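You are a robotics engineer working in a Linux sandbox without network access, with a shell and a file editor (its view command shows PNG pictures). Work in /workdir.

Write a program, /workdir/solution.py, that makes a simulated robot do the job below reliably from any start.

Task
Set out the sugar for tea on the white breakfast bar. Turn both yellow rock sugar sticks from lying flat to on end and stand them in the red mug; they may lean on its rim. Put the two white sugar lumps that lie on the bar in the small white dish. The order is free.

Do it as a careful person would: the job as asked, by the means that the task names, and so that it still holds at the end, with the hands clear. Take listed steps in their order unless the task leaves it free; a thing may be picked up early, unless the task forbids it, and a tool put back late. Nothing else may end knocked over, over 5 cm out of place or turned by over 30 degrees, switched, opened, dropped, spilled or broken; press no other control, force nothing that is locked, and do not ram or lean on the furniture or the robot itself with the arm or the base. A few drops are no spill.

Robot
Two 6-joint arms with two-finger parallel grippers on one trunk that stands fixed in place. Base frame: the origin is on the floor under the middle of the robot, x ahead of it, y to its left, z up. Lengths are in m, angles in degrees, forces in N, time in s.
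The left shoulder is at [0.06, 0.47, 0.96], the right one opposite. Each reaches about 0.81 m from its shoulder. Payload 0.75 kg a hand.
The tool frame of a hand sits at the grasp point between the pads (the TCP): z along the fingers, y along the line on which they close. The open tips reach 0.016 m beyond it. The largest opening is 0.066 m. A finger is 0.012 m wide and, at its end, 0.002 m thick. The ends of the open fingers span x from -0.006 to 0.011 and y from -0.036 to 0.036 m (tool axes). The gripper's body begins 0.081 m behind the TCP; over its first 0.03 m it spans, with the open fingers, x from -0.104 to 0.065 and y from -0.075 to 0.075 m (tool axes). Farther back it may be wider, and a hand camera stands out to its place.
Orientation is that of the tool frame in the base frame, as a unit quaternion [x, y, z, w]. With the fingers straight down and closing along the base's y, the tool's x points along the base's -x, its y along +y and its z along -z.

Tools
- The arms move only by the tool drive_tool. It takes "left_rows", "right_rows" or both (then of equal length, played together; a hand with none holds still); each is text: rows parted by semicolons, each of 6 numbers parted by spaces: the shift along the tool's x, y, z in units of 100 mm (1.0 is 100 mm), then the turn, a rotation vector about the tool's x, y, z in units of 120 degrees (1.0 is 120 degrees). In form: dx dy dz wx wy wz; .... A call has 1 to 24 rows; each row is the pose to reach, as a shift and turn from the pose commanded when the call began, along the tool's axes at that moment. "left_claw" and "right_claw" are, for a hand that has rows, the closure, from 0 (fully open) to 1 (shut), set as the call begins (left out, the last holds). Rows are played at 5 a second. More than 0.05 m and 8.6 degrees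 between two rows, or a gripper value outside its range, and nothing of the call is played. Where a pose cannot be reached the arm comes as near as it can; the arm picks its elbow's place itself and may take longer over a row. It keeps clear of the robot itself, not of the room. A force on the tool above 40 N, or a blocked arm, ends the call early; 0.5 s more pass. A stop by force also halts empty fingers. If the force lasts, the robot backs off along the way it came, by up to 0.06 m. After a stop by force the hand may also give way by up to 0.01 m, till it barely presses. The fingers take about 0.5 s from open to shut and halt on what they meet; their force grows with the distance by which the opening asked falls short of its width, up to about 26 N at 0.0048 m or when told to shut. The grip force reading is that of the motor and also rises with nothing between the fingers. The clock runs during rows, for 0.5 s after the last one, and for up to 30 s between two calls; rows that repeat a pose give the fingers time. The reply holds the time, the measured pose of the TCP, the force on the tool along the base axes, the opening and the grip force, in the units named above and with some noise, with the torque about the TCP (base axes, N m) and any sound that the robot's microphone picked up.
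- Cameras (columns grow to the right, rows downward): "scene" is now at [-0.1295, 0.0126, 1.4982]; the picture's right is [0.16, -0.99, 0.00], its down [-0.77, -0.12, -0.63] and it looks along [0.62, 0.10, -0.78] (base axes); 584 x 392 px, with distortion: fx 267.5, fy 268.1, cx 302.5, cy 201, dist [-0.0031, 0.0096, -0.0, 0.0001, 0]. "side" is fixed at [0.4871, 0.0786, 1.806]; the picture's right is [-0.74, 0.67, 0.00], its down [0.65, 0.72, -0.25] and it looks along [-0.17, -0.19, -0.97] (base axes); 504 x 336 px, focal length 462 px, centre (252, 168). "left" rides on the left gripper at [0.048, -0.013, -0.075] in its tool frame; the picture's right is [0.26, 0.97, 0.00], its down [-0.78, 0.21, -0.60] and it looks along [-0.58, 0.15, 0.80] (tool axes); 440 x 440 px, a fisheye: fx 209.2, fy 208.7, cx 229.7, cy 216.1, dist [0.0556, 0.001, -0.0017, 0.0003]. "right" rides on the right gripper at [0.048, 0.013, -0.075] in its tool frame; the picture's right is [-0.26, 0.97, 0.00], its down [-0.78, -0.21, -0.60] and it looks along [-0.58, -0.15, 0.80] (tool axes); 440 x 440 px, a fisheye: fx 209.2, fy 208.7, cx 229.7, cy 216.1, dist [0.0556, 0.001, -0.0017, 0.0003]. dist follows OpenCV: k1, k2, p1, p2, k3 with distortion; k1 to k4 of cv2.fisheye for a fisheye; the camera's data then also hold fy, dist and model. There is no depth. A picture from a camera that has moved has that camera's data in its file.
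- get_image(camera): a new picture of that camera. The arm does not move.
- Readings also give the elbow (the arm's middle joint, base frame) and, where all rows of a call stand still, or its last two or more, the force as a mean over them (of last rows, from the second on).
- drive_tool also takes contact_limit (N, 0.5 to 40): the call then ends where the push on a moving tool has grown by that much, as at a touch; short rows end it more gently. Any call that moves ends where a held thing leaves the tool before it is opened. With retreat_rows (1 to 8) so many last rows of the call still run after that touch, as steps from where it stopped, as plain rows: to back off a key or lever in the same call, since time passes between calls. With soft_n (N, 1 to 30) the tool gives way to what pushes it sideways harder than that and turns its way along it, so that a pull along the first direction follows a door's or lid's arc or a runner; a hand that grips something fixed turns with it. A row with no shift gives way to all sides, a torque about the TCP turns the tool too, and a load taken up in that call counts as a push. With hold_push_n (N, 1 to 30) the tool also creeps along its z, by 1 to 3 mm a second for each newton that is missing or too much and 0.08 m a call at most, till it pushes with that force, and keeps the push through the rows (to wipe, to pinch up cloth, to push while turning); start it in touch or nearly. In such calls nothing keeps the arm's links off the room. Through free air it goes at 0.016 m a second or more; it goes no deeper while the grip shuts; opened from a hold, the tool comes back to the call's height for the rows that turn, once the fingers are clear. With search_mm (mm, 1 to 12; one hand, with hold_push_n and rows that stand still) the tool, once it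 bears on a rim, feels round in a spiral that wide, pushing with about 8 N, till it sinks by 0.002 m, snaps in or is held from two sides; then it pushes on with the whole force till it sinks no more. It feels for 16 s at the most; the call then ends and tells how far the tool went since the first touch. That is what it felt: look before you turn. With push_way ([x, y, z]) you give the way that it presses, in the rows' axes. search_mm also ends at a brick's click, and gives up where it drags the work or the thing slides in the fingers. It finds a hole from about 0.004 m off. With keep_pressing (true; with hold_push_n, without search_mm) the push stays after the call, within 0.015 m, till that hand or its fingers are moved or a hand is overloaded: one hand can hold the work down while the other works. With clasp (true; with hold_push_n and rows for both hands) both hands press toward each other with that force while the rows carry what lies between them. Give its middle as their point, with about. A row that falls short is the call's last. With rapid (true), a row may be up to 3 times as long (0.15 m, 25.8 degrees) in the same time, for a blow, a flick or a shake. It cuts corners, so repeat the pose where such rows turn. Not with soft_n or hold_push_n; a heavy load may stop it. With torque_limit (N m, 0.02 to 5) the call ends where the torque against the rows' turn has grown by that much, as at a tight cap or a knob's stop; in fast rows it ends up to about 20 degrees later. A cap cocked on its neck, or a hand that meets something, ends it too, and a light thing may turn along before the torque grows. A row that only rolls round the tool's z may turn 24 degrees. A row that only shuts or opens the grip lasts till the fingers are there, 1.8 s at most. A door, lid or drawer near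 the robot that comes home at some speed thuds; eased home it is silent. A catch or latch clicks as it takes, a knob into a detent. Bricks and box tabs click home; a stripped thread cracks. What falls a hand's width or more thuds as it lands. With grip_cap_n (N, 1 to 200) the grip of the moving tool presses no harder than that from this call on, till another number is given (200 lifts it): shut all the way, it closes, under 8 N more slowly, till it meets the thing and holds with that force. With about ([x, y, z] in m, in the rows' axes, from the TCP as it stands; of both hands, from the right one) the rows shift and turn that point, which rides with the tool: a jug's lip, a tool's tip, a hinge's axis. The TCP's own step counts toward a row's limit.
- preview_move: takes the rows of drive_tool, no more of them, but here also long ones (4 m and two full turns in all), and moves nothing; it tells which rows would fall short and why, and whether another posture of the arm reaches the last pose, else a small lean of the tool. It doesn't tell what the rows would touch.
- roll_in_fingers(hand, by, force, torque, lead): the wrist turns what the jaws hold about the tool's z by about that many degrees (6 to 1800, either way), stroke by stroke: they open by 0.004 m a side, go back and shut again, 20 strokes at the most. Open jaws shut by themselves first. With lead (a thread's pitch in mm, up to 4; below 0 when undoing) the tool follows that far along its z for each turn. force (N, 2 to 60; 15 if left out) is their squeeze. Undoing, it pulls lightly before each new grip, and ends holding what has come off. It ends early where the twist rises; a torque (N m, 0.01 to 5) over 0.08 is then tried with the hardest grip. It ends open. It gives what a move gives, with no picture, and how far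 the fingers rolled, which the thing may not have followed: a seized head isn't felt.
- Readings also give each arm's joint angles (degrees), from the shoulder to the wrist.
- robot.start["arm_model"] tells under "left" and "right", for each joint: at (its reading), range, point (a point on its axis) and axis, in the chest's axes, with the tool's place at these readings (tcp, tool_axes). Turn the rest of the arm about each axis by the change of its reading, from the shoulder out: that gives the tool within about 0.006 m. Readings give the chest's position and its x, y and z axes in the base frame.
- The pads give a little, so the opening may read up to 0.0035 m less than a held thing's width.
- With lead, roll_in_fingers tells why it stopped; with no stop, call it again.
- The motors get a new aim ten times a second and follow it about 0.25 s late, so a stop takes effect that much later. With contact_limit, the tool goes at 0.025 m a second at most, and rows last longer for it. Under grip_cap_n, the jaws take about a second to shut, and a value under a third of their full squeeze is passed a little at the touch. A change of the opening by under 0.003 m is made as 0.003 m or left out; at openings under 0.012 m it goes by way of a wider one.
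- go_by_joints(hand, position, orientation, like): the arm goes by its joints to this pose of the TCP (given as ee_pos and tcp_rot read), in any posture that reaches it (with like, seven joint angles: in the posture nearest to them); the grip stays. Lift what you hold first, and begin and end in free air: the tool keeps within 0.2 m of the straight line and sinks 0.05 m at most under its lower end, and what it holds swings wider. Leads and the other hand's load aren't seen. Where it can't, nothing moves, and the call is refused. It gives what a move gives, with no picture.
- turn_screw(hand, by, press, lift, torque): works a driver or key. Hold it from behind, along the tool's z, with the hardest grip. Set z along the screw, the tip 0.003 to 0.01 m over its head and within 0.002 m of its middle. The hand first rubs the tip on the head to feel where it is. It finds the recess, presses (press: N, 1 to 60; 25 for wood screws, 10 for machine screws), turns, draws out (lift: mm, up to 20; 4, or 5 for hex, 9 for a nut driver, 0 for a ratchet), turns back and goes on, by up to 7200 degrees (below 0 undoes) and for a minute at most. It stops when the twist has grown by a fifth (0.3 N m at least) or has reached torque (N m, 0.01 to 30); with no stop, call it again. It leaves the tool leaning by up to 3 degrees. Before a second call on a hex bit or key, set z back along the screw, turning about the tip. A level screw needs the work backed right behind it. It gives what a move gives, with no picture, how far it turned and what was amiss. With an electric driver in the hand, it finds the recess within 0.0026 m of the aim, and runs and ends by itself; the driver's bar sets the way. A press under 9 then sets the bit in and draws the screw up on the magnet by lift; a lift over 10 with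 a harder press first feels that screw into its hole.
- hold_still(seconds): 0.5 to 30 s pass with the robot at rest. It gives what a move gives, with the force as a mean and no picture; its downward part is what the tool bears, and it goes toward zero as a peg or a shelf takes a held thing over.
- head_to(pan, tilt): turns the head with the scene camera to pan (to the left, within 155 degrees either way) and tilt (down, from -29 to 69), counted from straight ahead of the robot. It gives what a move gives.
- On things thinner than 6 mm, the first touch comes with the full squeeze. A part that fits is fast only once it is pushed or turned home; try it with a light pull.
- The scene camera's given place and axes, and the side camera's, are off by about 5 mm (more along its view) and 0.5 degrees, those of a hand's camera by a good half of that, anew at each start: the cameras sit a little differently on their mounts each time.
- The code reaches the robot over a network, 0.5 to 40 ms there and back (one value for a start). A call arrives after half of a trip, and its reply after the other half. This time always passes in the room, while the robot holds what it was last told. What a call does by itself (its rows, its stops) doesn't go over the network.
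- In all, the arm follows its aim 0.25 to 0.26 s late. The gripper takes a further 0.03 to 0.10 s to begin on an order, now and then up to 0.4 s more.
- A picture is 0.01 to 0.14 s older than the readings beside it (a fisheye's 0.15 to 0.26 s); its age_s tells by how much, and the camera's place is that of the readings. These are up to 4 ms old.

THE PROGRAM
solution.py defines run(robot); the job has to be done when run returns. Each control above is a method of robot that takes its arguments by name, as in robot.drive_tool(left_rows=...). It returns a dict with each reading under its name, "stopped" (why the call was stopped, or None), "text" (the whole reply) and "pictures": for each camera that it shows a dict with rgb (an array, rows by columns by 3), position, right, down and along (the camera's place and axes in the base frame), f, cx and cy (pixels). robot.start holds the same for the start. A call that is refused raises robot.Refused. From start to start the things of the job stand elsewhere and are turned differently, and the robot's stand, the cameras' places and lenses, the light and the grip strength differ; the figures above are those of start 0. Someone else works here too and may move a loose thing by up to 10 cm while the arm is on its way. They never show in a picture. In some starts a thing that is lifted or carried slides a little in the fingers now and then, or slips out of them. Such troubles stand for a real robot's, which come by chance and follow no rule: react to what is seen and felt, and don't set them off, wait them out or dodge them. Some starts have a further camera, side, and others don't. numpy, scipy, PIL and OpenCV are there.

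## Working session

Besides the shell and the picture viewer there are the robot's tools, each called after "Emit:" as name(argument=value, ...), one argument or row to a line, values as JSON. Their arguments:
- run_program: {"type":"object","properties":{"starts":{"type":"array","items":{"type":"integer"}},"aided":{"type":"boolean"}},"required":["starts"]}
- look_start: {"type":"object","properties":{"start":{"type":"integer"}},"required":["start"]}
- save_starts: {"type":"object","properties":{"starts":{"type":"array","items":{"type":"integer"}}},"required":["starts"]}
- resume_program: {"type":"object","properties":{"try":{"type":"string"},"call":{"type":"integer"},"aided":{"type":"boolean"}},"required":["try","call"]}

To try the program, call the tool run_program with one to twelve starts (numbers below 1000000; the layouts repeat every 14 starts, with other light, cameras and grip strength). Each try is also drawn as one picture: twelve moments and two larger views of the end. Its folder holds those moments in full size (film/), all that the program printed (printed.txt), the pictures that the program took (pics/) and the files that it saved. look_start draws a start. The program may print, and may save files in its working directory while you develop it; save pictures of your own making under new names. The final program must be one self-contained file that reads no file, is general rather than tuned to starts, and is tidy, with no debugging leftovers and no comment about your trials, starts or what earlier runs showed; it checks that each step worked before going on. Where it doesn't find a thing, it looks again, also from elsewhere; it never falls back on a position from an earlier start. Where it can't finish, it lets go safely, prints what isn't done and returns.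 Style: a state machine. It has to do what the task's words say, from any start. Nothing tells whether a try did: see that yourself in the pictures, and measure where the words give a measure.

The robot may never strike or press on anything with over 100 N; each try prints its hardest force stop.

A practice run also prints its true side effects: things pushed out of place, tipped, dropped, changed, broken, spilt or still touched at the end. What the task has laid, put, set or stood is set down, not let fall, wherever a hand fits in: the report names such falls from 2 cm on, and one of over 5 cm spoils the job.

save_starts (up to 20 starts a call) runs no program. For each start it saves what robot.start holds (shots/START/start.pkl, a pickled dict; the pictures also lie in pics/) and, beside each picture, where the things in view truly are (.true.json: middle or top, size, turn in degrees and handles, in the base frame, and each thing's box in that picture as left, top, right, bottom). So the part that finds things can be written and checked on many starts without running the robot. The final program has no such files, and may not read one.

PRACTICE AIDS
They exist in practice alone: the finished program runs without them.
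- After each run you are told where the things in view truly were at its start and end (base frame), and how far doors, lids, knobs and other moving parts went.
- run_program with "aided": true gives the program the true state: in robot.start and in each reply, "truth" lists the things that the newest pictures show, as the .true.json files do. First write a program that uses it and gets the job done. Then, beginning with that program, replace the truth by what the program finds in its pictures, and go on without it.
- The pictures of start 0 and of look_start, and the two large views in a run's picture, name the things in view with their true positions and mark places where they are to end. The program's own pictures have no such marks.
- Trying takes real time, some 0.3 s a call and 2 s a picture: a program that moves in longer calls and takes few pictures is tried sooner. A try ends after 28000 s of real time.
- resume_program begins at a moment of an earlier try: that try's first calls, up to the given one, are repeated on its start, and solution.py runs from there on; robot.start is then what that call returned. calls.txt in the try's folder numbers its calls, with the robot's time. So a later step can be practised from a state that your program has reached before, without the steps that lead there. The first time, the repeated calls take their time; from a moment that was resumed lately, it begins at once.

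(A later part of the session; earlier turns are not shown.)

```bash
cd /workdir; cat src/c_world.py
```

```text
# ---------------------------------------------------------------- the map

HANDS = ("left", "right")
BAR_HEIGHT = 0.895
WORK_CENTRE, WORK_HALF = np.array([0.52, 0.0]), 0.40
LEVELS = {"mug": LINING_HEIGHT, "dish": DISH_HEIGHT, "lump": LUMP_HEIGHT, "stick": SUGAR_SIDE / 2}
MIDDLE_HEIGHT = {"lump": LUMP_HEIGHT / 2, "stick": SUGAR_SIDE / 2}
HANDLE_WAYS = np.arange(36) * 10 * DEG

# Layout of the filter's state. An arm has six joint offsets and a shift and tilt of its base;
# a camera has a shift and a turn; a thing has x, y and its yaw.
ARM_SLOT, CAMERA_SLOT = {"left": 0, "right": 11}, {"left": 22, "right": 28, None: 34}
BAR_SLOT, THING_SLOT = 40, 41
ARM_SIGMA = np.r_[np.array([1.5, 0.5, 0.6, 3.3, 2.0, 3.0]) * DEG, 0.007, 0.007, 0.005, [0.5 * DEG] * 2]
ARM_DRIFT = np.array([0.01, 0.015, 0.015, 0.04, 0.04, 0.04]) * DEG
HAND_CAMERA_SIGMA = np.r_[[0.003] * 3, [0.3 * DEG] * 3]
HEAD_CAMERA_SIGMA = np.r_[0.005, 0.005, 0.008, [0.5 * DEG] * 3]
BAR_SIGMA, MID_REACH, MID_REACH_SIGMA = 0.0015, np.array([0.4, 0.0, 0.04]), 0.003
MAX_SURPRISE = 50  # the chi-square beyond which a measurement contradicts the map

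NEW_SCORE = {"mug": 0.36, "dish": 0.75, "lump": 0.85, "stick": 0.0}  # to believe a sighting in a new place
SHIFTED, NUDGED = 0.008, 0.04  # a thing found this far from its place has been moved, a little or more


@dataclass(eq=False)
class Thing:
    """`place` is lost, bar, hand or home; once put in its vessel, `rest` holds its points from that foot."""
    kind: str
    slot: int
    place: str = "lost"
    rest: np.ndarray = None
    failures: int = 0
    relaid: bool = False


def jacobian(function, x, step=1e-5):
    value = function(x)
    return value, np.stack([(function(x + d) - value) / step for d in step * np.eye(len(x))], -1)


class World:
    """Kalman filter over the things' places, the bar's height and the errors of arms and cameras."""

    def __init__(self, models):
        self.models = models
        kinds = ("mug", "dish", "lump", "lump", "stick", "stick")
        self.things = [Thing(kind, THING_SLOT + 3 * i) for i, kind in enumerate(kinds)]
        self.mug, self.dish, self.pieces = self.things[0], self.things[1], self.things[2:]
        sigma = np.r_[ARM_SIGMA, ARM_SIGMA, HAND_CAMERA_SIGMA, HAND_CAMERA_SIGMA, HEAD_CAMERA_SIGMA,
                      BAR_SIGMA, np.zeros(3 * len(kinds))]
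        self.x, self.cov = np.zeros(len(sigma)), np.diag(sigma ** 2)
        self.x[BAR_SLOT] = BAR_HEIGHT
        self.located, self.ghosts, self.outline = set(), [], None
        self.handle_doubt = np.zeros(len(HANDLE_WAYS))
        for hand, model in models.items():  # in the middle of its reach, an arm reads its TCP's place well
            middle = model.shoulder + MID_REACH
            read = model.joints(middle, tool_axes(0, 0))
            self.absorb(lambda x: (self.tool(hand, read, x)[0] - middle) / MID_REACH_SIGMA)

    @property
    def bar_z(self):
        return self.x[BAR_SLOT]

    def xy(self, thing):
        return self.x[thing.slot:thing.slot + 2].copy()

    def yaw(self, thing):
        return self.x[thing.slot + 2]

    def foot(self, thing):
        return at_height(self.xy(thing), self.bar_z)

    def frame(self, piece):
        return self.foot(piece) + UP * MIDDLE_HEIGHT[piece.kind], rot(2, self.yaw(piece))

    def vessel(self, piece):
        return self.mug if piece.kind == "stick" else self.dish

    def placed(self, kind=None, place="bar"):
        return [t for t in self.things if t.place == place and kind in (None, t.kind)]

    def obstacles(self):
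        """What the hands keep clear of; a vessel that is lost may still stand where it was."""
        return [t for t in self.things if t.place == "bar" or t.kind in RINGS or t.rest is not None]

    def stick_points(self, stick):
        """Sugar end, neck and handle end of a stick that lies on the bar or stands in the mug."""
        if stick.rest is not None:
            return self.foot(self.mug) + stick.rest
        along = np.array([-SUGAR_LENGTH / 2, SUGAR_LENGTH / 2, HANDLE_END])[:, None]
        return at_height(self.xy(stick) + unit(self.yaw(stick)) * along, self.bar_z + SUGAR_SIDE / 2)

    def middle(self, thing):
        if thing.kind == "stick":
            return self.stick_points(thing)[::2].mean(0)
        if thing.rest is not None:
            return self.foot(self.dish) + thing.rest
        return self.foot(thing) + UP * LEVELS[thing.kind] / 2

    def marks(self, thing):
        """The points that a picture has to show for a thing on the bar to be measured."""
        level = self.foot(thing) + UP * LEVELS[thing.kind]
        if thing.kind == "stick":
            outline = box_corners([-0.037, 0, 0.037], [-0.014, 0.014], [0])
            return carried(level, rot(2, self.yaw(thing)), np.r_[outline, [[0.05, 0, 0], [0.07, 0, 0]]])
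        return circle(level, {"mug": MUG_INNER, "dish": DISH_RIM, "lump": 0.018}[thing.kind], 12)

    def handle_points(self, ways):
        shape = np.stack([MUG_HANDLE[:, 0], 0 * MUG_HANDLE[:, 0], MUG_HANDLE[:, 1]], -1)
        return carried(self.foot(self.mug), rot(2, ways), shape)

    def handle_ways(self):
        return HANDLE_WAYS[self.handle_doubt < self.handle_doubt.min() + 0.45]

    def margin_on_bar(self, xy):
        """How far inside the bar's outline these places lie (m)."""
        edges = np.roll(self.outline, -1, 0) - self.outline
        inward = edges[:, ::-1] * [-1, 1] / norm(edges)[:, None]
        return ((np.asarray(xy)[..., None, :2] - self.outline) * inward).sum(-1).min(-1)

    def offsets(self, hand, x=None):
        """True joint angles less read ones."""
        return (self.x if x is None else x)[ARM_SLOT[hand]:][:6]

    def chain(self, hand, x=None):
        """The arm's kinematics from its true base."""
        own = (self.x if x is None else x)[ARM_SLOT[hand]:]
        return self.models[hand].reseated(own[6:9], own[9:11])

    def tool(self, hand, read, x):
        """The tool's true pose at these joint readings, under the state x."""
        return self.chain(hand, x).pose(read + self.offsets(hand, x))

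    def mount(self, view, x):
        """The camera's true pose on what carries it, under the state x."""
        error, (pos, axes) = x[CAMERA_SLOT[view.hand]:][:6], view.mount
        return pos + axes @ error[:3], axes @ Rotation.from_rotvec(error[3:]).as_matrix()

    def set_camera(self, view, x):
        """Give the view the pose that its camera has under the state x."""
        view.pos, view.axes = self.mount(view, x)
        if view.hand is not None:
            pos, axes = self.tool(view.hand, view.posture, x)
            view.pos, view.axes = pos + axes @ view.pos, axes @ view.axes

    def put(self, thing, xy, yaw=0.0, sigma=0.02):
        """Enter a thing anew. For mug and dish the third entry corrects the radius."""
        ring, slots = thing.kind in RINGS, thing.slot + np.arange(3)
        self.cov[slots], self.cov[:, slots] = 0, 0
        self.cov[slots, slots] = np.square([sigma, sigma, 0.0004 if ring else 0.3])
        self.x[slots] = *xy[:2], 0.0 if ring else yaw
        thing.place, thing.rest = "bar", None

    def updated(self, misfit):
        """Iterated update on residuals in standard deviations, in which outliers weigh less.

        Returns how badly they agree with the map, and the new state and covariance.
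        """
        x = self.x
        for turn in range(5):
            r, slope = jacobian(misfit, x)
            weight = 1 / np.hypot(1, r / 2.5) if turn > 1 else np.ones(len(r))
            r, slope = r * weight, slope * weight[:, None]
            pull = np.linalg.solve(slope @ self.cov @ slope.T + np.eye(len(r)), slope).T
            force = pull @ (r + slope @ (self.x - x))
            x = self.x - self.cov @ force
        cov = self.cov - self.cov @ pull @ slope @ self.cov
        return force @ (self.x - x) + 2 * np.mean(misfit(x) ** 2), x, (cov + cov.T) / 2

    def absorb(self, misfit):
        surprise, x, cov = self.updated(misfit)
        if surprise < MAX_SURPRISE:
            self.x, self.cov = x, cov

    def reconcile(self, view, pairs):
        """Absorb as many of these sightings as agree with the map, and return them."""
        options = [pairs]
        while options[0]:
            updates = [(*self.updated(partial(self.misfit, view, part)), part) for part in options]
            surprise, x, cov, pairs = min(updates, key=lambda update: update[0])
            if surprise < MAX_SURPRISE:
                self.x, self.cov = x, cov
                return pairs
            options = list(itertools.combinations(pairs, len(pairs) - 1))
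        return []

    def misfit(self, view, pairs, x):
        self.set_camera(view, x)
        parts = []
        for thing, seen in pairs:
            xy, third, z = x[thing.slot:thing.slot + 2], x[thing.slot + 2], x[BAR_SLOT] + LEVELS[thing.kind]
            centre, outline = (view.on_plane(rays, z)[..., :2] - xy for rays in (seen.centre, seen.outline))
            if thing.kind in RINGS:
                sigma = (0.0002 + 0.3 * seen.grain) * np.sqrt(len(outline) / 6)
                reach = (outline * unit(bearing(outline - centre))).sum(1)
                parts.append((reach - RINGS[thing.kind][1] - third) / sigma)
            elif thing.kind == "lump":
                turn = wrap(bearing(outline[0] - outline[1]) - third, np.pi / 2)
                parts += [centre / (0.0003 + 0.4 * seen.grain), [turn / (0.03 + 60 * seen.grain)]]
            else:
                sigma = (0.0003 + 0.3 * seen.grain) * np.sqrt(len(outline) / 2 + 1)
                parts += [centre / (0.0008 + 0.6 * seen.grain + 0.001 * view.slant(at_height(seen.xy, z))),
                          outline @ unit(third + np.pi / 2) / sigma]
                if seen.end is not None:
                    length = (view.on_plane(seen.end, z)[:2] - xy) @ unit(third)
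                    parts.append([(length - HANDLE_END) / (0.001 + seen.grain)])
        return np.concatenate(parts)

    def innovation(self, view, things, rays):
        """How far these rays miss the things' middles, and the covariance of that."""
        def miss(x):
            self.set_camera(view, x)
            return np.concatenate([view.on_plane(ray, x[BAR_SLOT] + LEVELS[t.kind])[:2] - x[t.slot:t.slot + 2]
                                   for t, ray in zip(things, rays)])

        r, slope = jacobian(miss, self.x)
        self.set_camera(view, self.x)
        return r, slope @ self.cov @ slope.T

    def body(self, thing):
        """Convex parts that make up a thing, each as a set of points."""
        if thing.kind == "stick":
            return stick_body(self.stick_points(thing))
        foot = self.foot(thing)
        if thing is self.mug:
            return [np.r_[circle(foot, MUG_OUTER), circle(foot + UP * MUG_HEIGHT, MUG_OUTER)]]
        return [np.r_[circle(foot, DISH_FLAT + 0.004), circle(foot + UP * DISH_HEIGHT, DISH_RIM)]]

    def hidden(self, view, kind):
        """Pixels in which another thing shows rather than one of this kind."""
        covers = {"mug": [], "dish": self.placed("mug"), "stick": self.placed("mug"),
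                  "lump": self.placed("mug") + self.placed("dish")}[kind]
        mask = view.held.copy()
        for thing in covers + self.placed("stick", "home") * (kind != "mug"):
            for part in self.body(thing):
                mask |= view.silhouette(part, 2)
        return mask

    def detect(self, view, kind, centre, half, scales=(1.0,)):
        hidden = self.hidden(view, kind)
        if kind in RINGS:
            found = find_ring(kind, view, centre, half, self.bar_z, hidden, scales)
        else:
            found = (find_lumps if kind == "lump" else find_sticks)(view, centre, half, self.bar_z, hidden)
        return [s for s in found if s.sure and view.resolves(kind, at_height(s.xy, self.bar_z + LEVELS[kind]))]

    def in_view(self, view, thing):
        """Whether the thing would have to show in this picture if it were where the map has it."""
        marks = self.marks(thing)
        free = sample(view.clear * ~self.hidden(view, thing.kind), view.project(marks))
        return view.resolves(thing.kind, marks.mean(0)) and free.mean() > (0.7 if thing.kind in RINGS else 0.95)

    def match(self, view):
        """The largest set of sightings near the things' places that one camera pose explains."""
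        options, rough = [], False
        for thing in self.placed():
            middle = self.foot(thing) + UP * LEVELS[thing.kind]
            if not view.resolves(thing.kind, middle):
                continue
            spread = np.sqrt(self.innovation(view, [thing], [(middle - view.pos) @ view.axes])[1].trace())
            rough |= spread > 0.008
            found = self.detect(view, thing.kind, middle[:2], min(0.008 + 2.5 * spread, 0.07),
                                (0.9, 0.95, 1.0, 1.05, 1.1) if spread > 0.008 else (1.0,))
            options += [(thing, seen) for seen in sorted(found, key=lambda s: norm(s.xy - middle[:2]))[:2]
                        if thing.kind != "stick" or np.cos(seen.yaw - self.yaw(thing)) > 0.95]
        if not options:
            return [], False
        r, cov = self.innovation(view, [t for t, _ in options], [s.centre for _, s in options])
        cov += np.diag(np.repeat([0.001 + 0.6 * s.grain + 0.002 * (t.kind == "stick") for t, s in options], 2) ** 2)

        def merit(chosen):
            pairs = itertools.combinations([options[i] for i in chosen], 2)
            if any(a is b or (a.kind == b.kind and norm(s.xy - t.xy) < 0.008) for (a, s), (b, t) in pairs):
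                return -np.inf
            rows = np.array([2 * i + k for i in chosen for k in (0, 1)], int)
            return 16 * len(chosen) - r[rows] @ np.linalg.solve(cov[np.ix_(rows, rows)], r[rows])

        subsets = (c for n in range(7) for c in itertools.combinations(range(len(options)), n))
        return [options[i] for i in max(subsets, key=merit)], rough

    def credible(self, view, found):
        """Whether a sighting is good enough to enter a thing in a new place."""
        coarse = view.hand is None
        if coarse and any(kind == found.kind and norm(xy - found.xy) < 0.015 for kind, xy in self.ghosts):
            return False
        margin = (0.02 if coarse else 0.003) if found.kind == "lump" else -0.015
        return found.score > NEW_SCORE[found.kind] and self.margin_on_bar(found.xy) > margin

    def discover(self, view, seen):
        """Enter sightings that no known thing explains; returns the things entered and how far each moved."""
        shifts, centre, half = {}, WORK_CENTRE, WORK_HALF
        if view.hand is not None:
            centre, half = view.pos[:2] + view.axes[:2, 2] * 0.1, 0.22
        for kind in LEVELS:
            wanted = [t for t in self.things if t.kind == kind and t not in seen and (
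                t.place == "lost" or (t.place == "bar" and (kind != "lump" or self.in_view(view, t))))]
            for found in sorted(self.detect(view, kind, centre, half) if wanted else [], key=lambda s: -s.score):
                explained = any(norm(self.xy(t) - found.xy) < 0.013 for t in self.placed(kind) if t not in wanted)
                if not wanted or explained or not self.credible(view, found):
                    continue
                thing = min(wanted, key=lambda t: norm(self.xy(t) - found.xy) if t.place == "bar" else 0.13)
                wanted.remove(thing)
                shift = norm(self.xy(thing) - found.xy) if thing.place == "bar" else np.inf
                if view.hand is not None or shift > SHIFTED:
                    self.put(thing, found.xy, found.yaw)
                    self.reconcile(view, [(thing, found)])
                    self.set_camera(view, self.x)
                    if shift < np.inf:  # it may not be at rest yet, so it is no landmark till it is seen again
                        self.put(thing, self.xy(thing), self.yaw(thing), np.clip(shift, 0.003, 0.02))
                    shifts[thing] = shift
        return shifts

    def carve_handle(self, view):
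        """Rule out the ways in which the mug's handle would show where nothing red is."""
        uv = view.project(self.handle_points(HANDLE_WAYS))
        red = cv2.dilate((redness(view.rgb) > RED).astype(np.float32), disc(5))
        free = view.clear * ~self.hidden(view, "dish")
        self.handle_doubt += (sample(free * (1 - red), uv) > 0.5).mean(1)

    def locate(self, view):
        """Tie a hand's camera to its fingertips."""
        place = locate_camera(view, *view.mount, view.opening)
        if place is not None:
            tips = (FINGERTIPS - place) @ view.mount[1]

            def misfit(x):
                pos, axes = self.mount(view, x)
                return (pos + axes @ tips - FINGERTIPS) / [0.0005, 0.0004, 0.0007]

            self.absorb(misfit)
            self.located.add(view.hand)

    def doubt(self):
        """Something was not where the map has it: let the next pictures count for more."""
        arms, places = np.arange(2 * len(ARM_SIGMA)), np.add.outer([thing.slot for thing in self.things], [0, 1])
        self.cov[arms, arms] += (0.4 * np.tile(ARM_SIGMA, 2)) ** 2
        self.cov[places, places] += 0.003 ** 2

    def observe(self, view, settled=()):
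        """Refine the map with one picture; returns the things seen and those found somewhere new.

        Things that a better picture has just `settled` are not looked for elsewhere.
        """
        if view.hand is not None:
            joints = ARM_SLOT[view.hand] + np.arange(6)
            self.cov[joints, joints] += ARM_DRIFT ** 2
            if view.opening > MAX_OPENING - 0.002 and view.hand not in self.located:
                self.locate(view)
        self.set_camera(view, self.x)
        prior = self.x, self.cov
        for _ in range(2):
            pairs, rough = self.match(view)
            if pairs:
                self.x, self.cov = prior
                pairs = self.reconcile(view, pairs)
                self.set_camera(view, self.x)
            if not rough:
                break
        seen = [thing for thing, _ in pairs]
        shifts = self.discover(view, [*seen, *settled]) if seen or view.hand is None or not rough else {}
        seen, moved = seen + list(shifts), [thing for thing in shifts if shifts[thing] > SHIFTED]
        if any(shifts[thing] < NUDGED for thing in moved):
            self.doubt()
        if self.mug in moved:
            self.handle_doubt[:] = 0
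        if self.mug in seen:
            self.carve_handle(view)
        return seen, moved

    def bring_home(self, piece, pos, axes):
        """Enter a piece that was let go in its vessel with its middle and axes so."""
        off = pos - self.foot(self.vessel(piece))
        if piece.kind == "stick":
            end = at_height(off - axes[:, 0] * SUGAR_LENGTH / 2, MUG_FLOOR)
            piece.rest = end + np.outer([0, SUGAR_LENGTH, STICK_LENGTH], UP)
        else:
            piece.rest = at_height(off, DISH_FLOOR + LUMP_HEIGHT / 2)
        piece.place = "home"

    def contents(self, view, vessel):
        """The pieces that this picture shows in the vessel, each as its `rest`."""
        return (find_standing if vessel is self.mug else find_dished)(view, self.foot(vessel))

    def fill(self, vessel, rests):
        """Enter these as all that the vessel holds; a piece put there but not among them is lost."""
        free = [t for t in self.pieces if self.vessel(t) is vessel and t.place in ("home", "lost")]
        for index, piece in enumerate(sorted(free, key=lambda t: t.rest is None)):
            piece.place, piece.rest = ("home", rests[index]) if index < len(rests) else ("lost", piece.rest)

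    def mug_stands(self, view):
        """Whether the mug's wall shows red wherever this picture should have it."""
        foot = self.foot(self.mug)
        way, height = grid(bearing(view.pos - foot) + np.linspace(-50, 50, 9) * DEG, np.linspace(0.03, 0.075, 5))
        uv = view.project(foot + at_height(unit(way) * MUG_OUTER, height))
        free = sample(view.clear, uv) > 0.5
        return (sample(redness(view.rgb), uv) > 0.15)[free].sum() >= 0.6 * free.sum()
```

Emit:
run_program(
  starts=[307],
  aided=true,
)

```text
start 307: the program ran to its end; ended at 278 s after 148 calls; force stops 0; side effects: none; picture: runs/021_start307/film.png
truly, at the start (base frame, m): rock sugar stick middle [0.416, -0.23, 0.903], turned -158.0 degrees; mug top [0.538, -0.287, 0.901], turned 5.0 degrees; rock sugar stick middle [0.438, -0.11, 0.903], turned 84.0 degrees; sugar lump middle [0.392, 0.104, 0.902], turned -128.0 degrees; ground walnut dish middle [0.486, 0.098, 0.911], turned -57.0 degrees; sugar lump middle [0.45, -0.007, 0.902], turned -59.0 degrees; mug middle [0.557, -0.285, 0.938], turned 5.0 degrees
truly, at the end (base frame, m): rock sugar stick middle [0.538, -0.305, 0.97], turned 81.0 degrees; mug top [0.538, -0.287, 0.901], turned 5.0 degrees; rock sugar stick middle [0.544, -0.278, 0.97], turned 40.0 degrees; sugar lump middle [0.499, 0.087, 0.906], turned -131.0 degrees; ground walnut dish middle [0.486, 0.098, 0.911], turned -57.0 degrees; sugar lump middle [0.476, 0.106, 0.906], turned -41.0 degrees; mug middle [0.557, -0.285, 0.938], turned 5.0 degrees
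Done: both sticks stand in the mug and both lumps lie in the
```

```bash
cd /workdir; cat runs/021_start307/trace.txt; cat dev/t_put.py | head -50
```

```text
 6 surv h mdllss 2.1 [('mug', [558, -295]), ('dish', [492, 94]), ('lump', [396, 101]), ('lump', [457, -11]), ('stick', [413, -113]), ('stick', [443, -271])]
 plan 2 ('left', 0.5, True) 0.7s
[6 t=12] inspect left 2
 8 insp l -d-ls- 5.1 
 10 insp l -dlls- 3.9 
 12 gras l -dl--- 0.4 
 18 down c0.5  tilt 0 left [ 0.5 -0.3  0.2] lag [ 1  0 -2] side 1
 23 gras l --H--- 0.0 
 26 carr l -dHl-- 0.6 
 29 set_ l -dH?-- 0.3 
 32 down c0.7  tilt 20 left [0.1 0.2 0.4] lag [-1  0  0] side 0
[35 t=63] confirm left 2
 37 conf l -dHls- 0.4 
   holds [[14, -10]]
 plan 3 ('left', 0.8, True) 1.5s
[39 t=71] inspect left 3
 42 insp l -dHl-- 0.4 
 44 gras l --Hl-- 0.1 
 48 down c0.8  tilt 20 left [-0.1 -0.2  0.4] lag [1 0 0] side 1
 53 gras l --HH-- 0.0 
 56 carr l -dHH-- 0.1 
 59 set_ l -dHH-- 0.1 
 62 down c0.4  tilt 10 left [-0.2 -0.5 -0.2] lag [0 1 0] side 1
[65 t=114] confirm left 3
 67 conf l -dHHs- 0.3 
   holds [[13, -10], [-10, 9]]
 plan 4 ('right', 3.8, True) 0.7s
[69 t=121] inspect right 4
 71 insp r m-HH-- 8.4 
 73 insp r --HHss 13.0 
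 75 gras r --HHs? 3.5 
 79 down c4.3  tilt 0 left [ 0.5 -0.7  0.9] lag [-2  1  1] side 1
 84 gras r --HHHs 2.3 
 88 carr r m-HHH- 2.1 
   holds []
 91 set_ r --HHH- 0.0 
 99 down c3.0  tilt 90 left [-0.4  0.1  0.5] lag [ 1  1  0  1 -1  0  1  1] side 2
[103 t=178] confirm right 4
 105 conf r m-HHH- 0.2 
   holds [[6, 9, 6, 9]]
 plan 5 ('right', 2.1, True) 7.7s
[107 t=188] inspect right 5
 109 insp r m-HHHs 0.5 
 111 gras r --HHHs 0.7 
 116 down c2.1  tilt 30 left [ 0.6 -0.4 -0.9] lag [0 0 0] side 1
 121 gras r --HHHH 0.0 
   refit [ 1.7  0.  -3.2] 3
 125 carr r m-HHHH 0.2 
   holds [[0, 9, 8, 9]]
   refit [-3.8  0.   0.7] -2
 128 set_ r --HHHH 0.0 
 136 down c3.3  tilt 63 left [0.4 0.6 0. ] lag [ 3 -1  0  0  1 -1  0  0] side 2
[140 t=261] confirm right 5
 142 conf r m-HHHH 0.2 
   holds [[6, 9, 6, 9], [-6, -15, 2, -17]]
[144 t=269] review  5
[144 t=269] confirm left 
 146 conf l -dHHHH 0.1 
   holds [[13, -11], [-10, 9]]
Done: both sticks stand in the mug and both lumps lie in the dish.
t 278.3
# where the program believed it had let go, against where the piece then truly was (vessel axes: out, left)
src=open('/workdir/dev/dataset.py').read().split("if __name__")[0]; exec(src)
for d in sys.argv[1:]:
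    was=None; out=[]
    for W,v,k,nxt,truth,way,arms in views_of(d):
        if k['state']=='confirm' and was and was['state']=='set_down' and truth:
            i=was['piece']; t=W.things[i]; kind=t.kind; ves=W.vessel(t)
            V=[true_xy(e)[0] for e in truth if kind_of(e)==ves.kind]; P=[np.array(e['centre']) for e in truth if kind_of(e)==kind and e['centre'][2]>0.904]
            if V and P:
                r=(t.rest if kind=='lump' else t.rest[0])[:2]; p=min(P,key=lambda p:norm(p[:2]-V[0]-r)); ax=was['pose'][1]
                R=rot(2,bearing(ax[:2,2]) if norm(ax[:2,2])>.1 else 0)[:2,:2]
                out.append('%s plan %s err %s'%(kind[0],(r@R*1000).round().astype(int),((p[:2]-V[0]-r)@R*1000).round().astype(int)))
        was=k
    print(d[5:],' | '.join(out))
```

View /workdir/runs/021_start307/film.png

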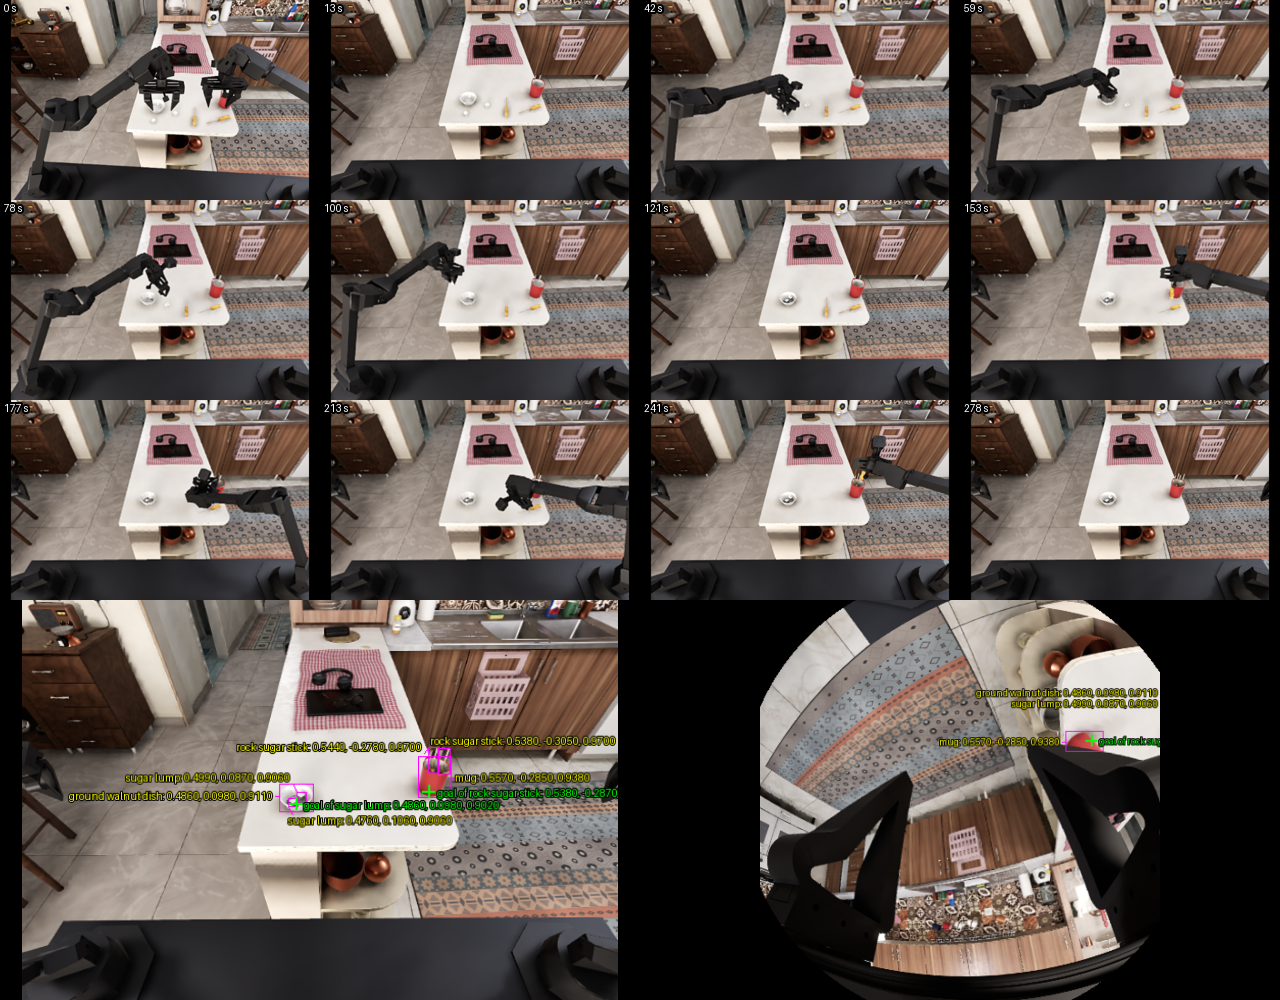

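```bash
cd /workdir; cat dev/t_plan2.py; ls shots | tr '\n' ' '
```

```text
__name__='x'; exec(open('/workdir/dev/t_plan.py').read())
for d in sys.argv[1:]:
    W,P=setup(d); J=Job.__new__(Job); J.world=W; J.planners=list(P.values()); print('start',d,'mug',W.xy(W.mug)*100,'dish',W.xy(W.dish)*100)
    for piece in W.pieces:
      for rep in range(3):
        t0=time.time(); o=J.plan_grasp(piece,J.planners)
        if not o: print('  ',piece.kind,W.xy(piece)*100,round(W.yaw(piece)/DEG),'NONE'); piece.place='lost'; break
        pl,g=o; t1=time.time()-t0; J.planner=pl; J.piece=piece; J.vessel=W.vessel(piece); J.stroke=g; J.hold=g.hold; piece.place='hand'; J.replan_put(); put=J.stroke
        print('  ',piece.kind,W.xy(piece)*100,round(W.yaw(piece)/DEG),pl.arm.hand,g.final,'cost %.1f (put %.1f)'%(g.cost,put.cost),'pick',desc(pl,g),'| put',desc(pl,put),'%.1fs'%t1)
        if not put.final:
            W.put(piece,put.pos+put.axes@g.hold.pos,bearing(put.axes@g.hold.axes[:,0])); continue
        piece.place='home'; foot=W.foot(W.vessel(piece))
        if piece.kind=='lump': piece.rest=at_height(put.pos+put.axes@g.hold.pos-foot,.0115)
        else: e=put.pos+put.axes@g.hold.points(STICK_LINE)[0]-foot; piece.rest=e+np.outer([0,SUGAR_LENGTH,STICK_LENGTH],UP)
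        break
0 1 10 1000 1001 1002 1003 1004 1005 1006 1007 1008 1009 1010 1011 1012 1013 102 103 104 106 11 116 117 118 12 120 13 130 131 132 134 14 144 145 146 148 15 158 159 16 160 162 17 18 19 2 20 21 22 23 24 25 26 27 3 4 5 50001 50002 50003 50004 50005 50006 6 7 8 9 
```

```bash
cd /workdir; export OMP_NUM_THREADS=1; (python3 dev/t_plan2.py 0 1 2 3 4 5 6 > /tmp/a.txt 2>&1 &) ; python3 dev/t_plan2.py 7 8 9 10 11 12 13 > /tmp/b.txt 2>&1; sleep 20; cat /tmp/a.txt /tmp/b.txt | cut -c1-200
```

```text
start 0 mug [ 48.7 -23.9] dish [49.1  9.1]
   lump [40.5 -7.8] 27 left True cost 1.2 (put 0.2) pick tilt 30 q [57, 43, 56, 4, 51, -8] | put tilt 20 q [41, 36, 65, 0, 59, 0] 0.7s
   lump [39.5  2.3] 10 left True cost 1.0 (put 0.5) pick tilt 20 q [50, 32, 74, 12, 58, -35] | put tilt 10 q [41, 38, 60, 0, 72, 0] 2.9s
   stick [ 42.2 -16. ] -180 right True cost 1.5 (put 1.2) pick tilt 30 q [59, 10, 113, -36, 47, -98] | put tilt 60 q [45, 6, 112, -76, 40, 99] 1.2s
   stick [ 39.8 -11.5] -1 right True cost 2.9 (put 1.2) pick tilt  0 q [41, 41, 55, 0, 84, 42] | put tilt 90 q [2, 22, 113, 100, 80, -136] 0.5s
start 1 mug [ 67.5 -13.2] dish [69.7  8.7]
   lump [45.3 14.1] 79 left True cost 8.7 (put 8.1) pick tilt 20 q [44, 23, 88, -14, 53, 40] | put tilt 55 q [31, 58, 37, 0, 30, 0] 4.1s
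   lump [47.5  6. ] 172 left True cost 10.2 (put 9.7) pick tilt 20 q [49, 39, 61, -14, 65, 45] | put tilt 50 q [31, 51, 45, 0, 33, 0] 6.4s
   stick [ 53.5 -13.1] -178 right True cost 1.7 (put 1.3) pick tilt 25 q [47, 25, 87, -22, 52, -124] | put tilt 65 q [23, 41, 60, 51, 25, -58] 1.0s
   stick [46.6 -2.5] 4 right False cost 8.5 (put 6.6) pick tilt 25 q [54, 43, 56, -21, 66, 56] | put tilt 25 q [52, 42, 56, -23, 91, 113] 1.8s
   stick [ 44. -12.] -60 right True cost 1.2 (put 1.0) pick tilt 25 q [25, 34, 72, 25, 78, 78] | put tilt 65 q [36, 38, 65, -57, 24, 64] 1.5s
start 2 mug [ 62.3 -14.5] dish [58.3  4.8]
   lump [ 52.8 -14. ] -124 right True cost 6.5 (put 6.0) pick tilt 20 q [32, 34, 70, 9, 58, -27] | put tilt 55 q [45, 55, 42, 0, 28, 0] 0.8s
   lump [39.  11.5] 122 left True cost 3.5 (put 3.4) pick tilt 10 q [46, 23, 87, 2, 60, -13] | put tilt 45 q [32, 50, 48, 34, 49, -51] 4.4s
   stick [ 47.8 -19.4] 81 right True cost 3.9 (put 1.7) pick tilt  0 q [39, 44, 49, 0, 86, -42] | put tilt 90 q [48, 50, 59, -97, 70, 111] 0.5s
   stick [ 41.7 -11.5] -196 right True cost 1.0 (put 0.7) pick tilt 35 q [67, 24, 93, -39, 64, -79] | put tilt 55 q [23, 27, 77, 39, 29, -48] 1.6s
start 3 mug [ 59.4 -22. ] dish [57.3  4.8]
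   lump [43.9  7.3] -174 left True cost 1.1 (put 0.9) pick tilt 10 q [44, 37, 63, 7, 72, -42] | put tilt 40 q [39, 43, 58, 0, 39, 0] 0.6s
   lump [46.   0.5] -82 left True cost 4.5 (put 3.3) pick tilt 20 q [45, 44, 51, 13, 68, 140] | put tilt 30 q [39, 43, 53, 0, 54, 0] 3.5s
   stick [ 46.9 -26.5] 69 right False cost 6.7 (put 6.5) pick tilt 10 q [28, 26, 82, 7, 65, -44] | put tilt 10 q [31, 28, 79, 10, 73, -92] 2.2s
   stick [ 48. -24.] 120 right True cost 1.4 (put 1.2) pick tilt 30 q [49, 35, 72, -28, 84, -65] | put tilt 60 q [36, 23, 87, -66, 38, 84] 1.0s
   stick [ 38.5 -15.5] -82 right True cost 1.0 (put 0.8) pick tilt 30 q [22, 12, 110, 36, 56, 84] | put tilt 60 q [14, 19, 93, 69, 38, -88] 1.4s
start 4 mug [ 59.5 -33. ] dish [ 52.6 -13.3]
   lump [ 27.1 -10.9] 41 right True cost 0.5 (put 0.4) pick tilt  0 q [60, 17, 96, 0, 67, 19] | put tilt 20 q [36, 36, 65, 0, 59, 0] 1.2s
   lump [30.4 -2. ] -9 right True cost 0.8 (put 0.7) pick tilt  0 q [62, 35, 66, 0, 79, -19] | put tilt 10 q [36, 38, 60, 0, 72, 0] 2.2s
   stick [ 38.6 -26. ] -16 right True cost 3.4 (put 1.7) pick tilt  0 q [26, 20, 91, 0, 69, 42] | put tilt 90 q [-8, 33, 92, 100, 76, -126] 0.6s
   stick [ 31.6 -18.2] 88 right True cost 0.9 (put 0.8) pick tilt 25 q [60, 37, 67, -12, 98, -28] | put tilt 65 q [2, 13, 105, 85, 38, -105] 1.1s
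start 5 mug [ 46.9 -30.4] dish [57.5 -8.4]
   lump [36.7 -2.7] 175 right True cost 0.8 (put 0.7) pick tilt 10 q [53, 34, 68, 6, 69, -33] | put tilt 30 q [37, 45, 51, 0, 54, 0] 1.4s
   lump [35.5 -9.8] -44 right True cost 3.0 (put 3.0) pick tilt  0 q [52, 27, 79, 0, 73, 6] | put tilt 30 q [37, 38, 62, 0, 49, 0] 3.9s
   stick [ 44.3 -20.8] -196 right True cost 1.5 (put 1.2) pick tilt 30 q [56, 12, 109, -36, 54, -88] | put tilt 60 q [4, -1, 121, 77, 42, -103] 1.0s
   stick [ 28.2 -18.6] -87 right True cost 1.1 (put 0.8) pick tilt 30 q [25, -8, 135, 39, 48, 87] | put tilt 60 q [41, -5, 126, -78, 42, 104] 1.3s
start 6 mug [ 52.3 -33.4] dish [47.  -0.4]
   lump [ 37.8 -17.5] 141 right True cost 0.6 (put 0.5) pick tilt 10 q [42, 14, 101, 2, 55, -10] | put tilt 30 q [49, 39, 62, 0, 49, 0] 0.3s
   lump [38.7 -0.8] -1 right True cost 1.7 (put 1.3) pick tilt 10 q [58, 43, 52, -9, 80, 60] | put tilt 20 q [49, 41, 56, 0, 64, 0] 1.7s
   stick [ 31.9 -25.6] -25 right True cost 3.4 (put 1.7) pick tilt  0 q [30, 9, 108, 0, 63, 55] | put tilt 90 q [-10, 24, 109, 100, 80, -134] 0.7s
   stick [43.7 -8.5] -26 right True cost 5.8 (put 1.8) pick tilt  5 q [40, 46, 46, -5, 86, 67] | put tilt 90 q [-8, 20, 115, 101, 79, -137] 0.7s
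start 7 mug [ 51. -26.] dish [52.9  1.6]
   lump [41.5 11. ] -163 left True cost 0.8 (put 0.7) pick tilt 10 q [44, 27, 80, 5, 64, -31] | put tilt 35 q [44, 44, 55, 0, 46, 0] 0.5s
   lump [46.5 11.4] -115 left True cost 3.0 (put 3.0) pick tilt  0 q [41, 42, 54, 0, 84, 16] | put tilt 30 q [44, 41, 58, 0, 51, 0] 3.7s
   stick [ 48.7 -17.8] -186 right True cost 1.6 (put 1.2) pick tilt 30 q [51, 16, 104, -34, 48, -103] | put tilt 60 q [12, 7, 110, 76, 38, -97] 1.2s
   stick [ 50.6 -11.7] 15 right False cost 7.1 (put 6.3) pick tilt 10 q [40, 41, 56, -4, 74, 26] | put tilt 10 q [42, 35, 66, -6, 87, 142] 2.4s
   stick [ 44. -16.] -100 right True cost 3.2 (put 0.8) pick tilt 35 q [17, 8, 117, 45, 44, 91] | put tilt 55 q [38, 1, 109, -60, 40, 81] 0.5s
start 8 mug [ 48.1 -34.6] dish [49.9 -2.5]
   lump [27.2 -7.2] -61 right True cost 0.6 (put 0.5) pick tilt 10 q [64, 17, 95, -7, 59, 38] | put tilt 30 q [45, 40, 60, 0, 50, 0] 0.4s
   lump [ 35.6 -13.8] 39 right True cost 1.3 (put 1.3) pick tilt  0 q [48, 22, 88, 0, 70, 9] | put tilt 20 q [45, 42, 54, 0, 65, 0] 1.2s
   stick [ 37.9 -26.1] 17 right True cost 1.5 (put 1.2) pick tilt 20 q [29, 40, 61, 4, 99, 11] | put tilt 70 q [-4, -1, 126, 95, 47, -119] 0.5s
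   stick [ 42.8 -17.6] -180 right True cost 1.1 (put 0.8) pick tilt 30 q [57, 8, 116, -36, 45, -100] | put tilt 60 q [-1, -6, 127, 79, 40, -104] 1.4s
start 9 mug [0. 0.] dish [55.  10.1]
   lump [38.   2.8] 40 left True cost 0.6 (put 0.5) pick tilt 10 q [54, 34, 67, -1, 68, 5] | put tilt 30 q [37, 38, 65, 0, 48, 0] 1.6s
   lump [46.3 18.5] -142 left True cost 1.3 (put 1.3) pick tilt  0 q [35, 31, 73, 0, 76, -17] | put tilt 20 q [37, 39, 59, 0, 62, 0] 0.5s
   stick [ 55.  -27.8] -185 right True cost 1.7 (put 6.5) pick tilt 30 q [33, 12, 109, -30, 38, -121] | put tilt 30 q [35, 15, 104, -28, 39, -126] 1.1s
   stick [ 56. -24.] 180 right True cost 1.7 (put 6.3) pick tilt 30 q [35, 15, 105, -28, 38, -126] | put tilt 30 q [35, 15, 104, -28, 39, -126] 1.1s
   stick [ 56. -24.] 180 right True cost 1.7 (put 6.3) pick tilt 30 q [35, 15, 105, -28, 38, -126] | put tilt 30 q [35, 15, 104, -28, 39, -126] 1.1s
   stick [ 42.  -17.7] -5 right True cost 2.3 (put 6.6) pick tilt 10 q [31, 43, 53, 6, 92, 36] | put tilt 10 q [34, 20, 92, 8, 62, 131] 0.5s
   stick [ 44. -12.] -100 right True cost 1.6 (put 6.5) pick tilt 30 q [27, 14, 106, 34, 46, 106] | put tilt 30 q [32, 17, 101, 32, 45, 112] 1.1s
   stick [44. -8.] -100 right True cost 1.6 (put 6.3) pick tilt 30 q [32, 18, 101, 32, 45, 112] | put tilt 30 q [32, 17, 101, 32, 45, 112] 1.0s
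start 10 mug [ 51.8 -25.6] dish [61.5 -6.3]
   lump [51.1 -4.8] 71 right True cost 2.4 (put 1.4) pick tilt 30 q [38, 39, 63, 20, 53, -42] | put tilt 45 q [36, 46, 54, 0, 35, 0] 0.6s
   lump [47.7 13.4] 8 left False cost 11.2 (put 10.6) pick tilt 20 q [33, 30, 77, 17, 61, -56] | put tilt 20 q [50, 40, 58, 4, 62, -11] 6.6s
   lump [44. -0.] -60 right True cost 4.8 (put 4.4) pick tilt 20 q [54, 41, 56, -9, 64, 26] | put tilt 35 q [36, 46, 49, 0, 50, 0] 3.5s
   stick [ 47.8 -16. ] -180 right True cost 1.6 (put 1.2) pick tilt 30 q [52, 15, 106, -34, 46, -107] | put tilt 60 q [9, 9, 108, 74, 41, -98] 1.2s
   stick [41.9 -9.3] -21 right True cost 3.6 (put 1.3) pick tilt  0 q [40, 44, 49, 0, 86, 61] | put tilt 90 q [50, 25, 107, -100, 79, 133] 0.7s
start 11 mug [ 56.3 -34.4] dish [41.5 10.4]
   lump [45.9 -1.6] 130 right True cost 1.2 (put 0.7) pick tilt 20 q [50, 40, 58, -4, 62, 11] | put tilt 40 q [58, 46, 53, 0, 41, 0] 0.2s
   lump [38.8 -1.3] -109 left True cost 1.8 (put 1.3) pick tilt 20 q [60, 39, 61, -14, 65, 46] | put tilt  0 q [47, 37, 61, 0, 82, -29] 3.2s
   stick [ 38.8 -31.9] 78 right True cost 1.3 (put 1.2) pick tilt 30 q [42, 31, 79, -17, 95, -34] | put tilt 60 q [26, 10, 107, -75, 37, 95] 1.3s
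   stick [ 45.8 -15.6] -207 right True cost 1.0 (put 0.8) pick tilt 30 q [59, 26, 87, -33, 68, -82] | put tilt 60 q [30, 8, 109, -75, 40, 98] 1.5s
start 12 mug [63.7 -1.1] dish [58.7 12.7]
   lump [50. 15.] -64 left True cost 0.6 (put 0.5) pick tilt 10 q [34, 35, 66, 5, 70, -31] | put tilt 30 q [33, 41, 58, 0, 51, 0] 0.1s
   lump [38.2 17.5] -106 left True cost 1.4 (put 1.3) pick tilt  0 q [42, 20, 91, 0, 69, 26] | put tilt 20 q [33, 43, 52, 0, 66, 0] 0.5s
   stick [48.2 -4.9] -185 right True cost 2.0 (put 1.6) pick tilt 25 q [59, 34, 71, -25, 65, -107] | put tilt 70 q [32, 47, 52, 58, 24, -64] 1.5s
   stick [44.1  9.1] -144 left True cost 1.8 (put 1.4) pick tilt 20 q [60, 40, 60, -20, 83, -81] | put tilt 75 q [47, 45, 59, -83, 21, 89] 1.8s
start 13 mug [ 53.8 -28.7] dish [48.6  9.8]
   lump [39.2 10.4] -128 left True cost 0.5 (put 0.4) pick tilt  0 q [48, 31, 73, 0, 76, 10] | put tilt 20 q [41, 34, 69, 0, 58, 0] 0.4s
   lump [45.  -0.7] -59 left True cost 1.0 (put 0.5) pick tilt 20 q [50, 43, 53, 4, 64, -10] | put tilt 10 q [41, 36, 64, 0, 71, 0] 1.5s
   stick [ 43.  -26.6] -248 right True cost 1.3 (put 1.2) pick tilt 30 q [50, 29, 82, -26, 85, -55] | put tilt 60 q [6, 10, 106, 74, 40, -96] 1.0s
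   stick [ 40.  -10.6] -6 right True cost 3.0 (put 1.2) pick tilt  0 q [41, 42, 54, 0, 84, 47] | put tilt 90 q [45, 25, 107, -101, 78, 133] 0.4s
```

```bash
cd /workdir; export OMP_NUM_THREADS=1; cat dev/t_plan.py | head -30; cat runs/018_start1/trace.txt | grep -E "plan|down"; grep -n "def put_in_vessel" -A52 old/src_018/e_plan.py
```

```text
exec(open('/workdir/dev/load.py').read())
class Fake:
    def __init__(s,start): s.start=start
def setup(d,jitter=None):
    s=pickle.load(open(f'shots/{d}/start.pkl','rb')); T={}
    for c in ('scene','side','left','right'):
        for t in json.load(open(f'shots/{d}/pics/000_{c}.true.json'))['things']:
            if 'centre' in t: T[tuple(t['centre'])]=t
    W=World({h:Chain(s['arm_model'][h],s['chest position']) for h in HANDS})
    W.outline=find_bar(View(s['pictures']['side']),WORK_CENTRE,0.5,.895)
    for t in T.values():
        k=t['name'].split()[-1]; p=np.array(t['centre'][:2]); y=t['yaw']*DEG
        if k=='mug': p=p-unit(y)*0.0195
        if k=='stick': p=p+unit(y+np.pi/2)*0.0385; y-=np.pi/2
        W.put(W.placed(k,'lost')[0],p,y)
        if k=='mug': W.handle_doubt=(np.abs(wrap(HANDLE_WAYS-y))>12*DEG)*1.0
    P={h:Planner(W,Arm(Fake(s),W,h)) for h in HANDS}
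    return W,P
def desc(pl,st):
    z=st.axes[:,2]; q=pl.chain.joints(st.pos,st.axes)
    return 'tilt %2.0f q %s'%(np.arccos(-z[2])/DEG,(q/DEG).round().astype(int).tolist())
if __name__=='__main__':
  for d in sys.argv[1:]:
    W,P=setup(d); print('start',d,'mug',W.xy(W.mug)*100,'dish',W.xy(W.dish)*100)
    for piece in W.pieces:
        t0=time.time(); opts=[]
        for h,pl in P.items():
            def sequel(hold):
                piece.place='hand'; r=pl.put_in_vessel(hold); piece.place='bar'; return r
            g=pl.pick(piece,sequel)
 plan 2 ('left', 9.8, True) 4.2s
 plan 3 ('left', 9.8, True) 4.5s
 plan 4 ('right', 8.7, False) 3.6s
 plan 5 ('right', 1.6, True) 2.0s
 19 down c1.7  tilt 25 left [-1.1  0.4 -1.5] lag [0 0 0] side 2
 42 down c1.7  tilt 65 left [-0.6  0.3 -2.3] lag [ 1 -2  2  1 -1  1 -3 -1] side 1
 plan 2 ('left', 7.0, True) 1.3s
 plan 3 ('left', 7.0, True) 1.2s
 plan 4 ('right', 11.7, False) 4.9s
 64 down c8.8  tilt 20 left [-0.2  0.4 -0.9] lag [2 1 1] side 1
 79 down c8.6  tilt 55 left [ 0.3  0.3 -0.1] lag [1 1 0] side 1
 plan 2 ('left', 9.8, True) 5.9s
 plan 4 ('right', 11.7, False) 4.9s
 96 down c9.8  tilt 10 left [ 0.5 -0.5 -0.1] lag [0 1 0] side 1
 109 down c9.8  tilt 55 left [0.1 0.8 0.3] lag [3 0] side 1
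 plan 4 ('right', 11.6, False) 4.0s
 125 down c11.6 RELAY tilt 25 left [0.3 0.9 0.5] lag [0 0 0] side 2
 139 down c9.8 RELAY tilt 28 left [-0.6  0.6 -0.3] lag [0 1 1 0] side 2
 plan 4 ('right', 4.3, True) 4.1s
 152 down c4.3  tilt 30 left [-0.5  0.7 -0.8] lag [ 0  0 -1] side 1
 178 down c5.0  tilt 60 left [-0.5 -0.2 -1. ] lag [ 1 -1  2  1  2  2  1 -1] side 3
231:    def put_in_vessel(self, hold, near=None):
232-        """The best set-down in mug or dish. The first piece goes to the far side, out of the way;
233-        a stick enters nearer the mug's middle than where it will stand."""
234-        world, kind = self.world, hold.piece.kind
235-        foot = world.foot(world.vessel(hold.piece))
236-        swing = np.array([0, -15, 15, -30, 30, -50, 50, -70, 70, -90, 90])
237-        spots = np.r_[[np.zeros(3)], circle(np.zeros(3), 0.013, 12)]
238-        if kind == "stick":
239-            spots, aside = np.r_[spots, circle(np.zeros(3), 0.017, 12)], 0.017 * unit(45 * DEG)
240-            swing, lean, spot, inward, drop = grid(swing, [0, 5, -5, 9, 15, 22], range(len(spots)), [1, 0.5, 0], [DROP])
241-            tilt = np.pi / 2 - np.arctan2(-hold.axes[2, 0], -hold.axes[0, 0]) - lean * DEG
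242-            cost, rise, floor = (lean / 9) ** 2, MUG_HEIGHT - MUG_FLOOR + 0.018, MUG_FLOOR
243-            opening, wanted = hold.width + 0.014, 0.009
244-        else:
245-            swing, tilt, spot, inward, drop = grid(swing, np.r_[-10:30:10, 30:71:5] * DEG, range(len(spots)), [0],
246-                                                   [DROP, 0.007, 0.011, 0.016])
247-            level, aside = (tool_axes(0, tilt) @ hold.axes)[:, 2, 2], np.array([0.013, 0])
248-            cost = 3 * (1 - level) + tilt ** 2 + ((drop - DROP) / 0.005) ** 2
249-            rise, floor = DISH_HEIGHT + 0.008, DISH_FLOOR
250-            opening, wanted = hold.width + 0.008, 0.008
251-        if not world.placed(kind, "home"):
252-            cost = cost + 200 * norm(np.c_[spots[spot, 0], np.abs(spots[spot, 1])] - aside)
253-        azimuth = self.azimuth(foot)
254-        axes, spot = tool_axes(azimuth + swing * DEG, tilt), apply(rot(2, azimuth), spots[spot])
255-        pos = foot + spot - apply(axes, hold.anchor)
256-        pos[:, 2] += foot[2] + floor + drop - carried(pos, axes, hold.points(SUGAR_BOX[kind]))[..., 2].min(1)
257-        entry = UP * (rise - drop[:, None]) - spot * inward[:, None]
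258-        exits = -axes[..., 2] * 0.045 if kind == "stick" else entry + UP * 0.015
259-        load, ends = hold.balls(), self.lines(pos, axes, entry, 2)
260-        cost = (cost + (swing / 70) ** 2 + self.strain(ends).max(1) + self.variety(hold.piece, len(cost))
261-                + 3 * shortfall(self.distance(carried(pos, axes, load[:, :3]), load[:, 3]), wanted))
262-        if kind == "stick":
263-            mouth = foot + spot * (1 - 0.8 * inward[:, None]) + UP * (MUG_HEIGHT - 0.005)
264-            cost += 10 * shortfall(self.distance(mouth[:, None], SUGAR_RADIUS), 0.02)
265-        if near is not None:
266-            cost += np.nan_to_num(norm(ends[:, 1] - near)) / (100 * DEG)
267-
268-        def crowding(i):
269-            down = self.lines(pos[i], axes[i], entry[i], 7 if kind == "stick" else 3)
270-            out = self.lines(pos[i], axes[i], exits[i], 3)
271-            free = np.isfinite(self.strain(down).max(1) + self.strain(out).max(1)
272-                               + self.crowding(down, hold.width, hold))
273-            return np.where(free, np.maximum(self.crowding(down, hold.width, None, wanted),
274-                                             self.crowding(out, opening, None, wanted)), np.inf)
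275-
276-        cost, k = cheapest(cost, crowding)
277-        return k is not None and Stroke(cost, pos[k], axes[k], entry[k], exits[k], opening, hold)
278-
279-    def hold_for(self, piece, turn, tilt, station, width):
280-        pos, axes = grip_pose(piece.kind, turn * (piece.kind == "stick"), tilt, station)
281-        return Hold(piece, -pos @ axes, axes.T, width)
282-
283-    def ease(self, piece, places, yaws):
```

```bash
cd /workdir; awk 'length>120{print FILENAME": "FNR": "length}' src/*.py; python3 -m pyflakes solution.py 2>&1 | head; cat dev/ed.py
```

```text
src/b_vision.py: 238: 121
src/f_job.py: 143: 123
src/f_job.py: 224: 123
src/f_job.py: 239: 121
src/f_job.py: 295: 125
python3.13: No module named pyflakes
def sub(p,*pairs):
    s=open(p).read()
    for a,b in pairs:
        assert s.count(a)==1,(p,a,s.count(a))
        s=s.replace(a,b)
    open(p,'w').write(s)
def span(p,a,b,new):
    s=open(p).read(); i=s.index(a); j=s.index(b,i)
    open(p,'w').write(s[:i]+new+s[j:])
```

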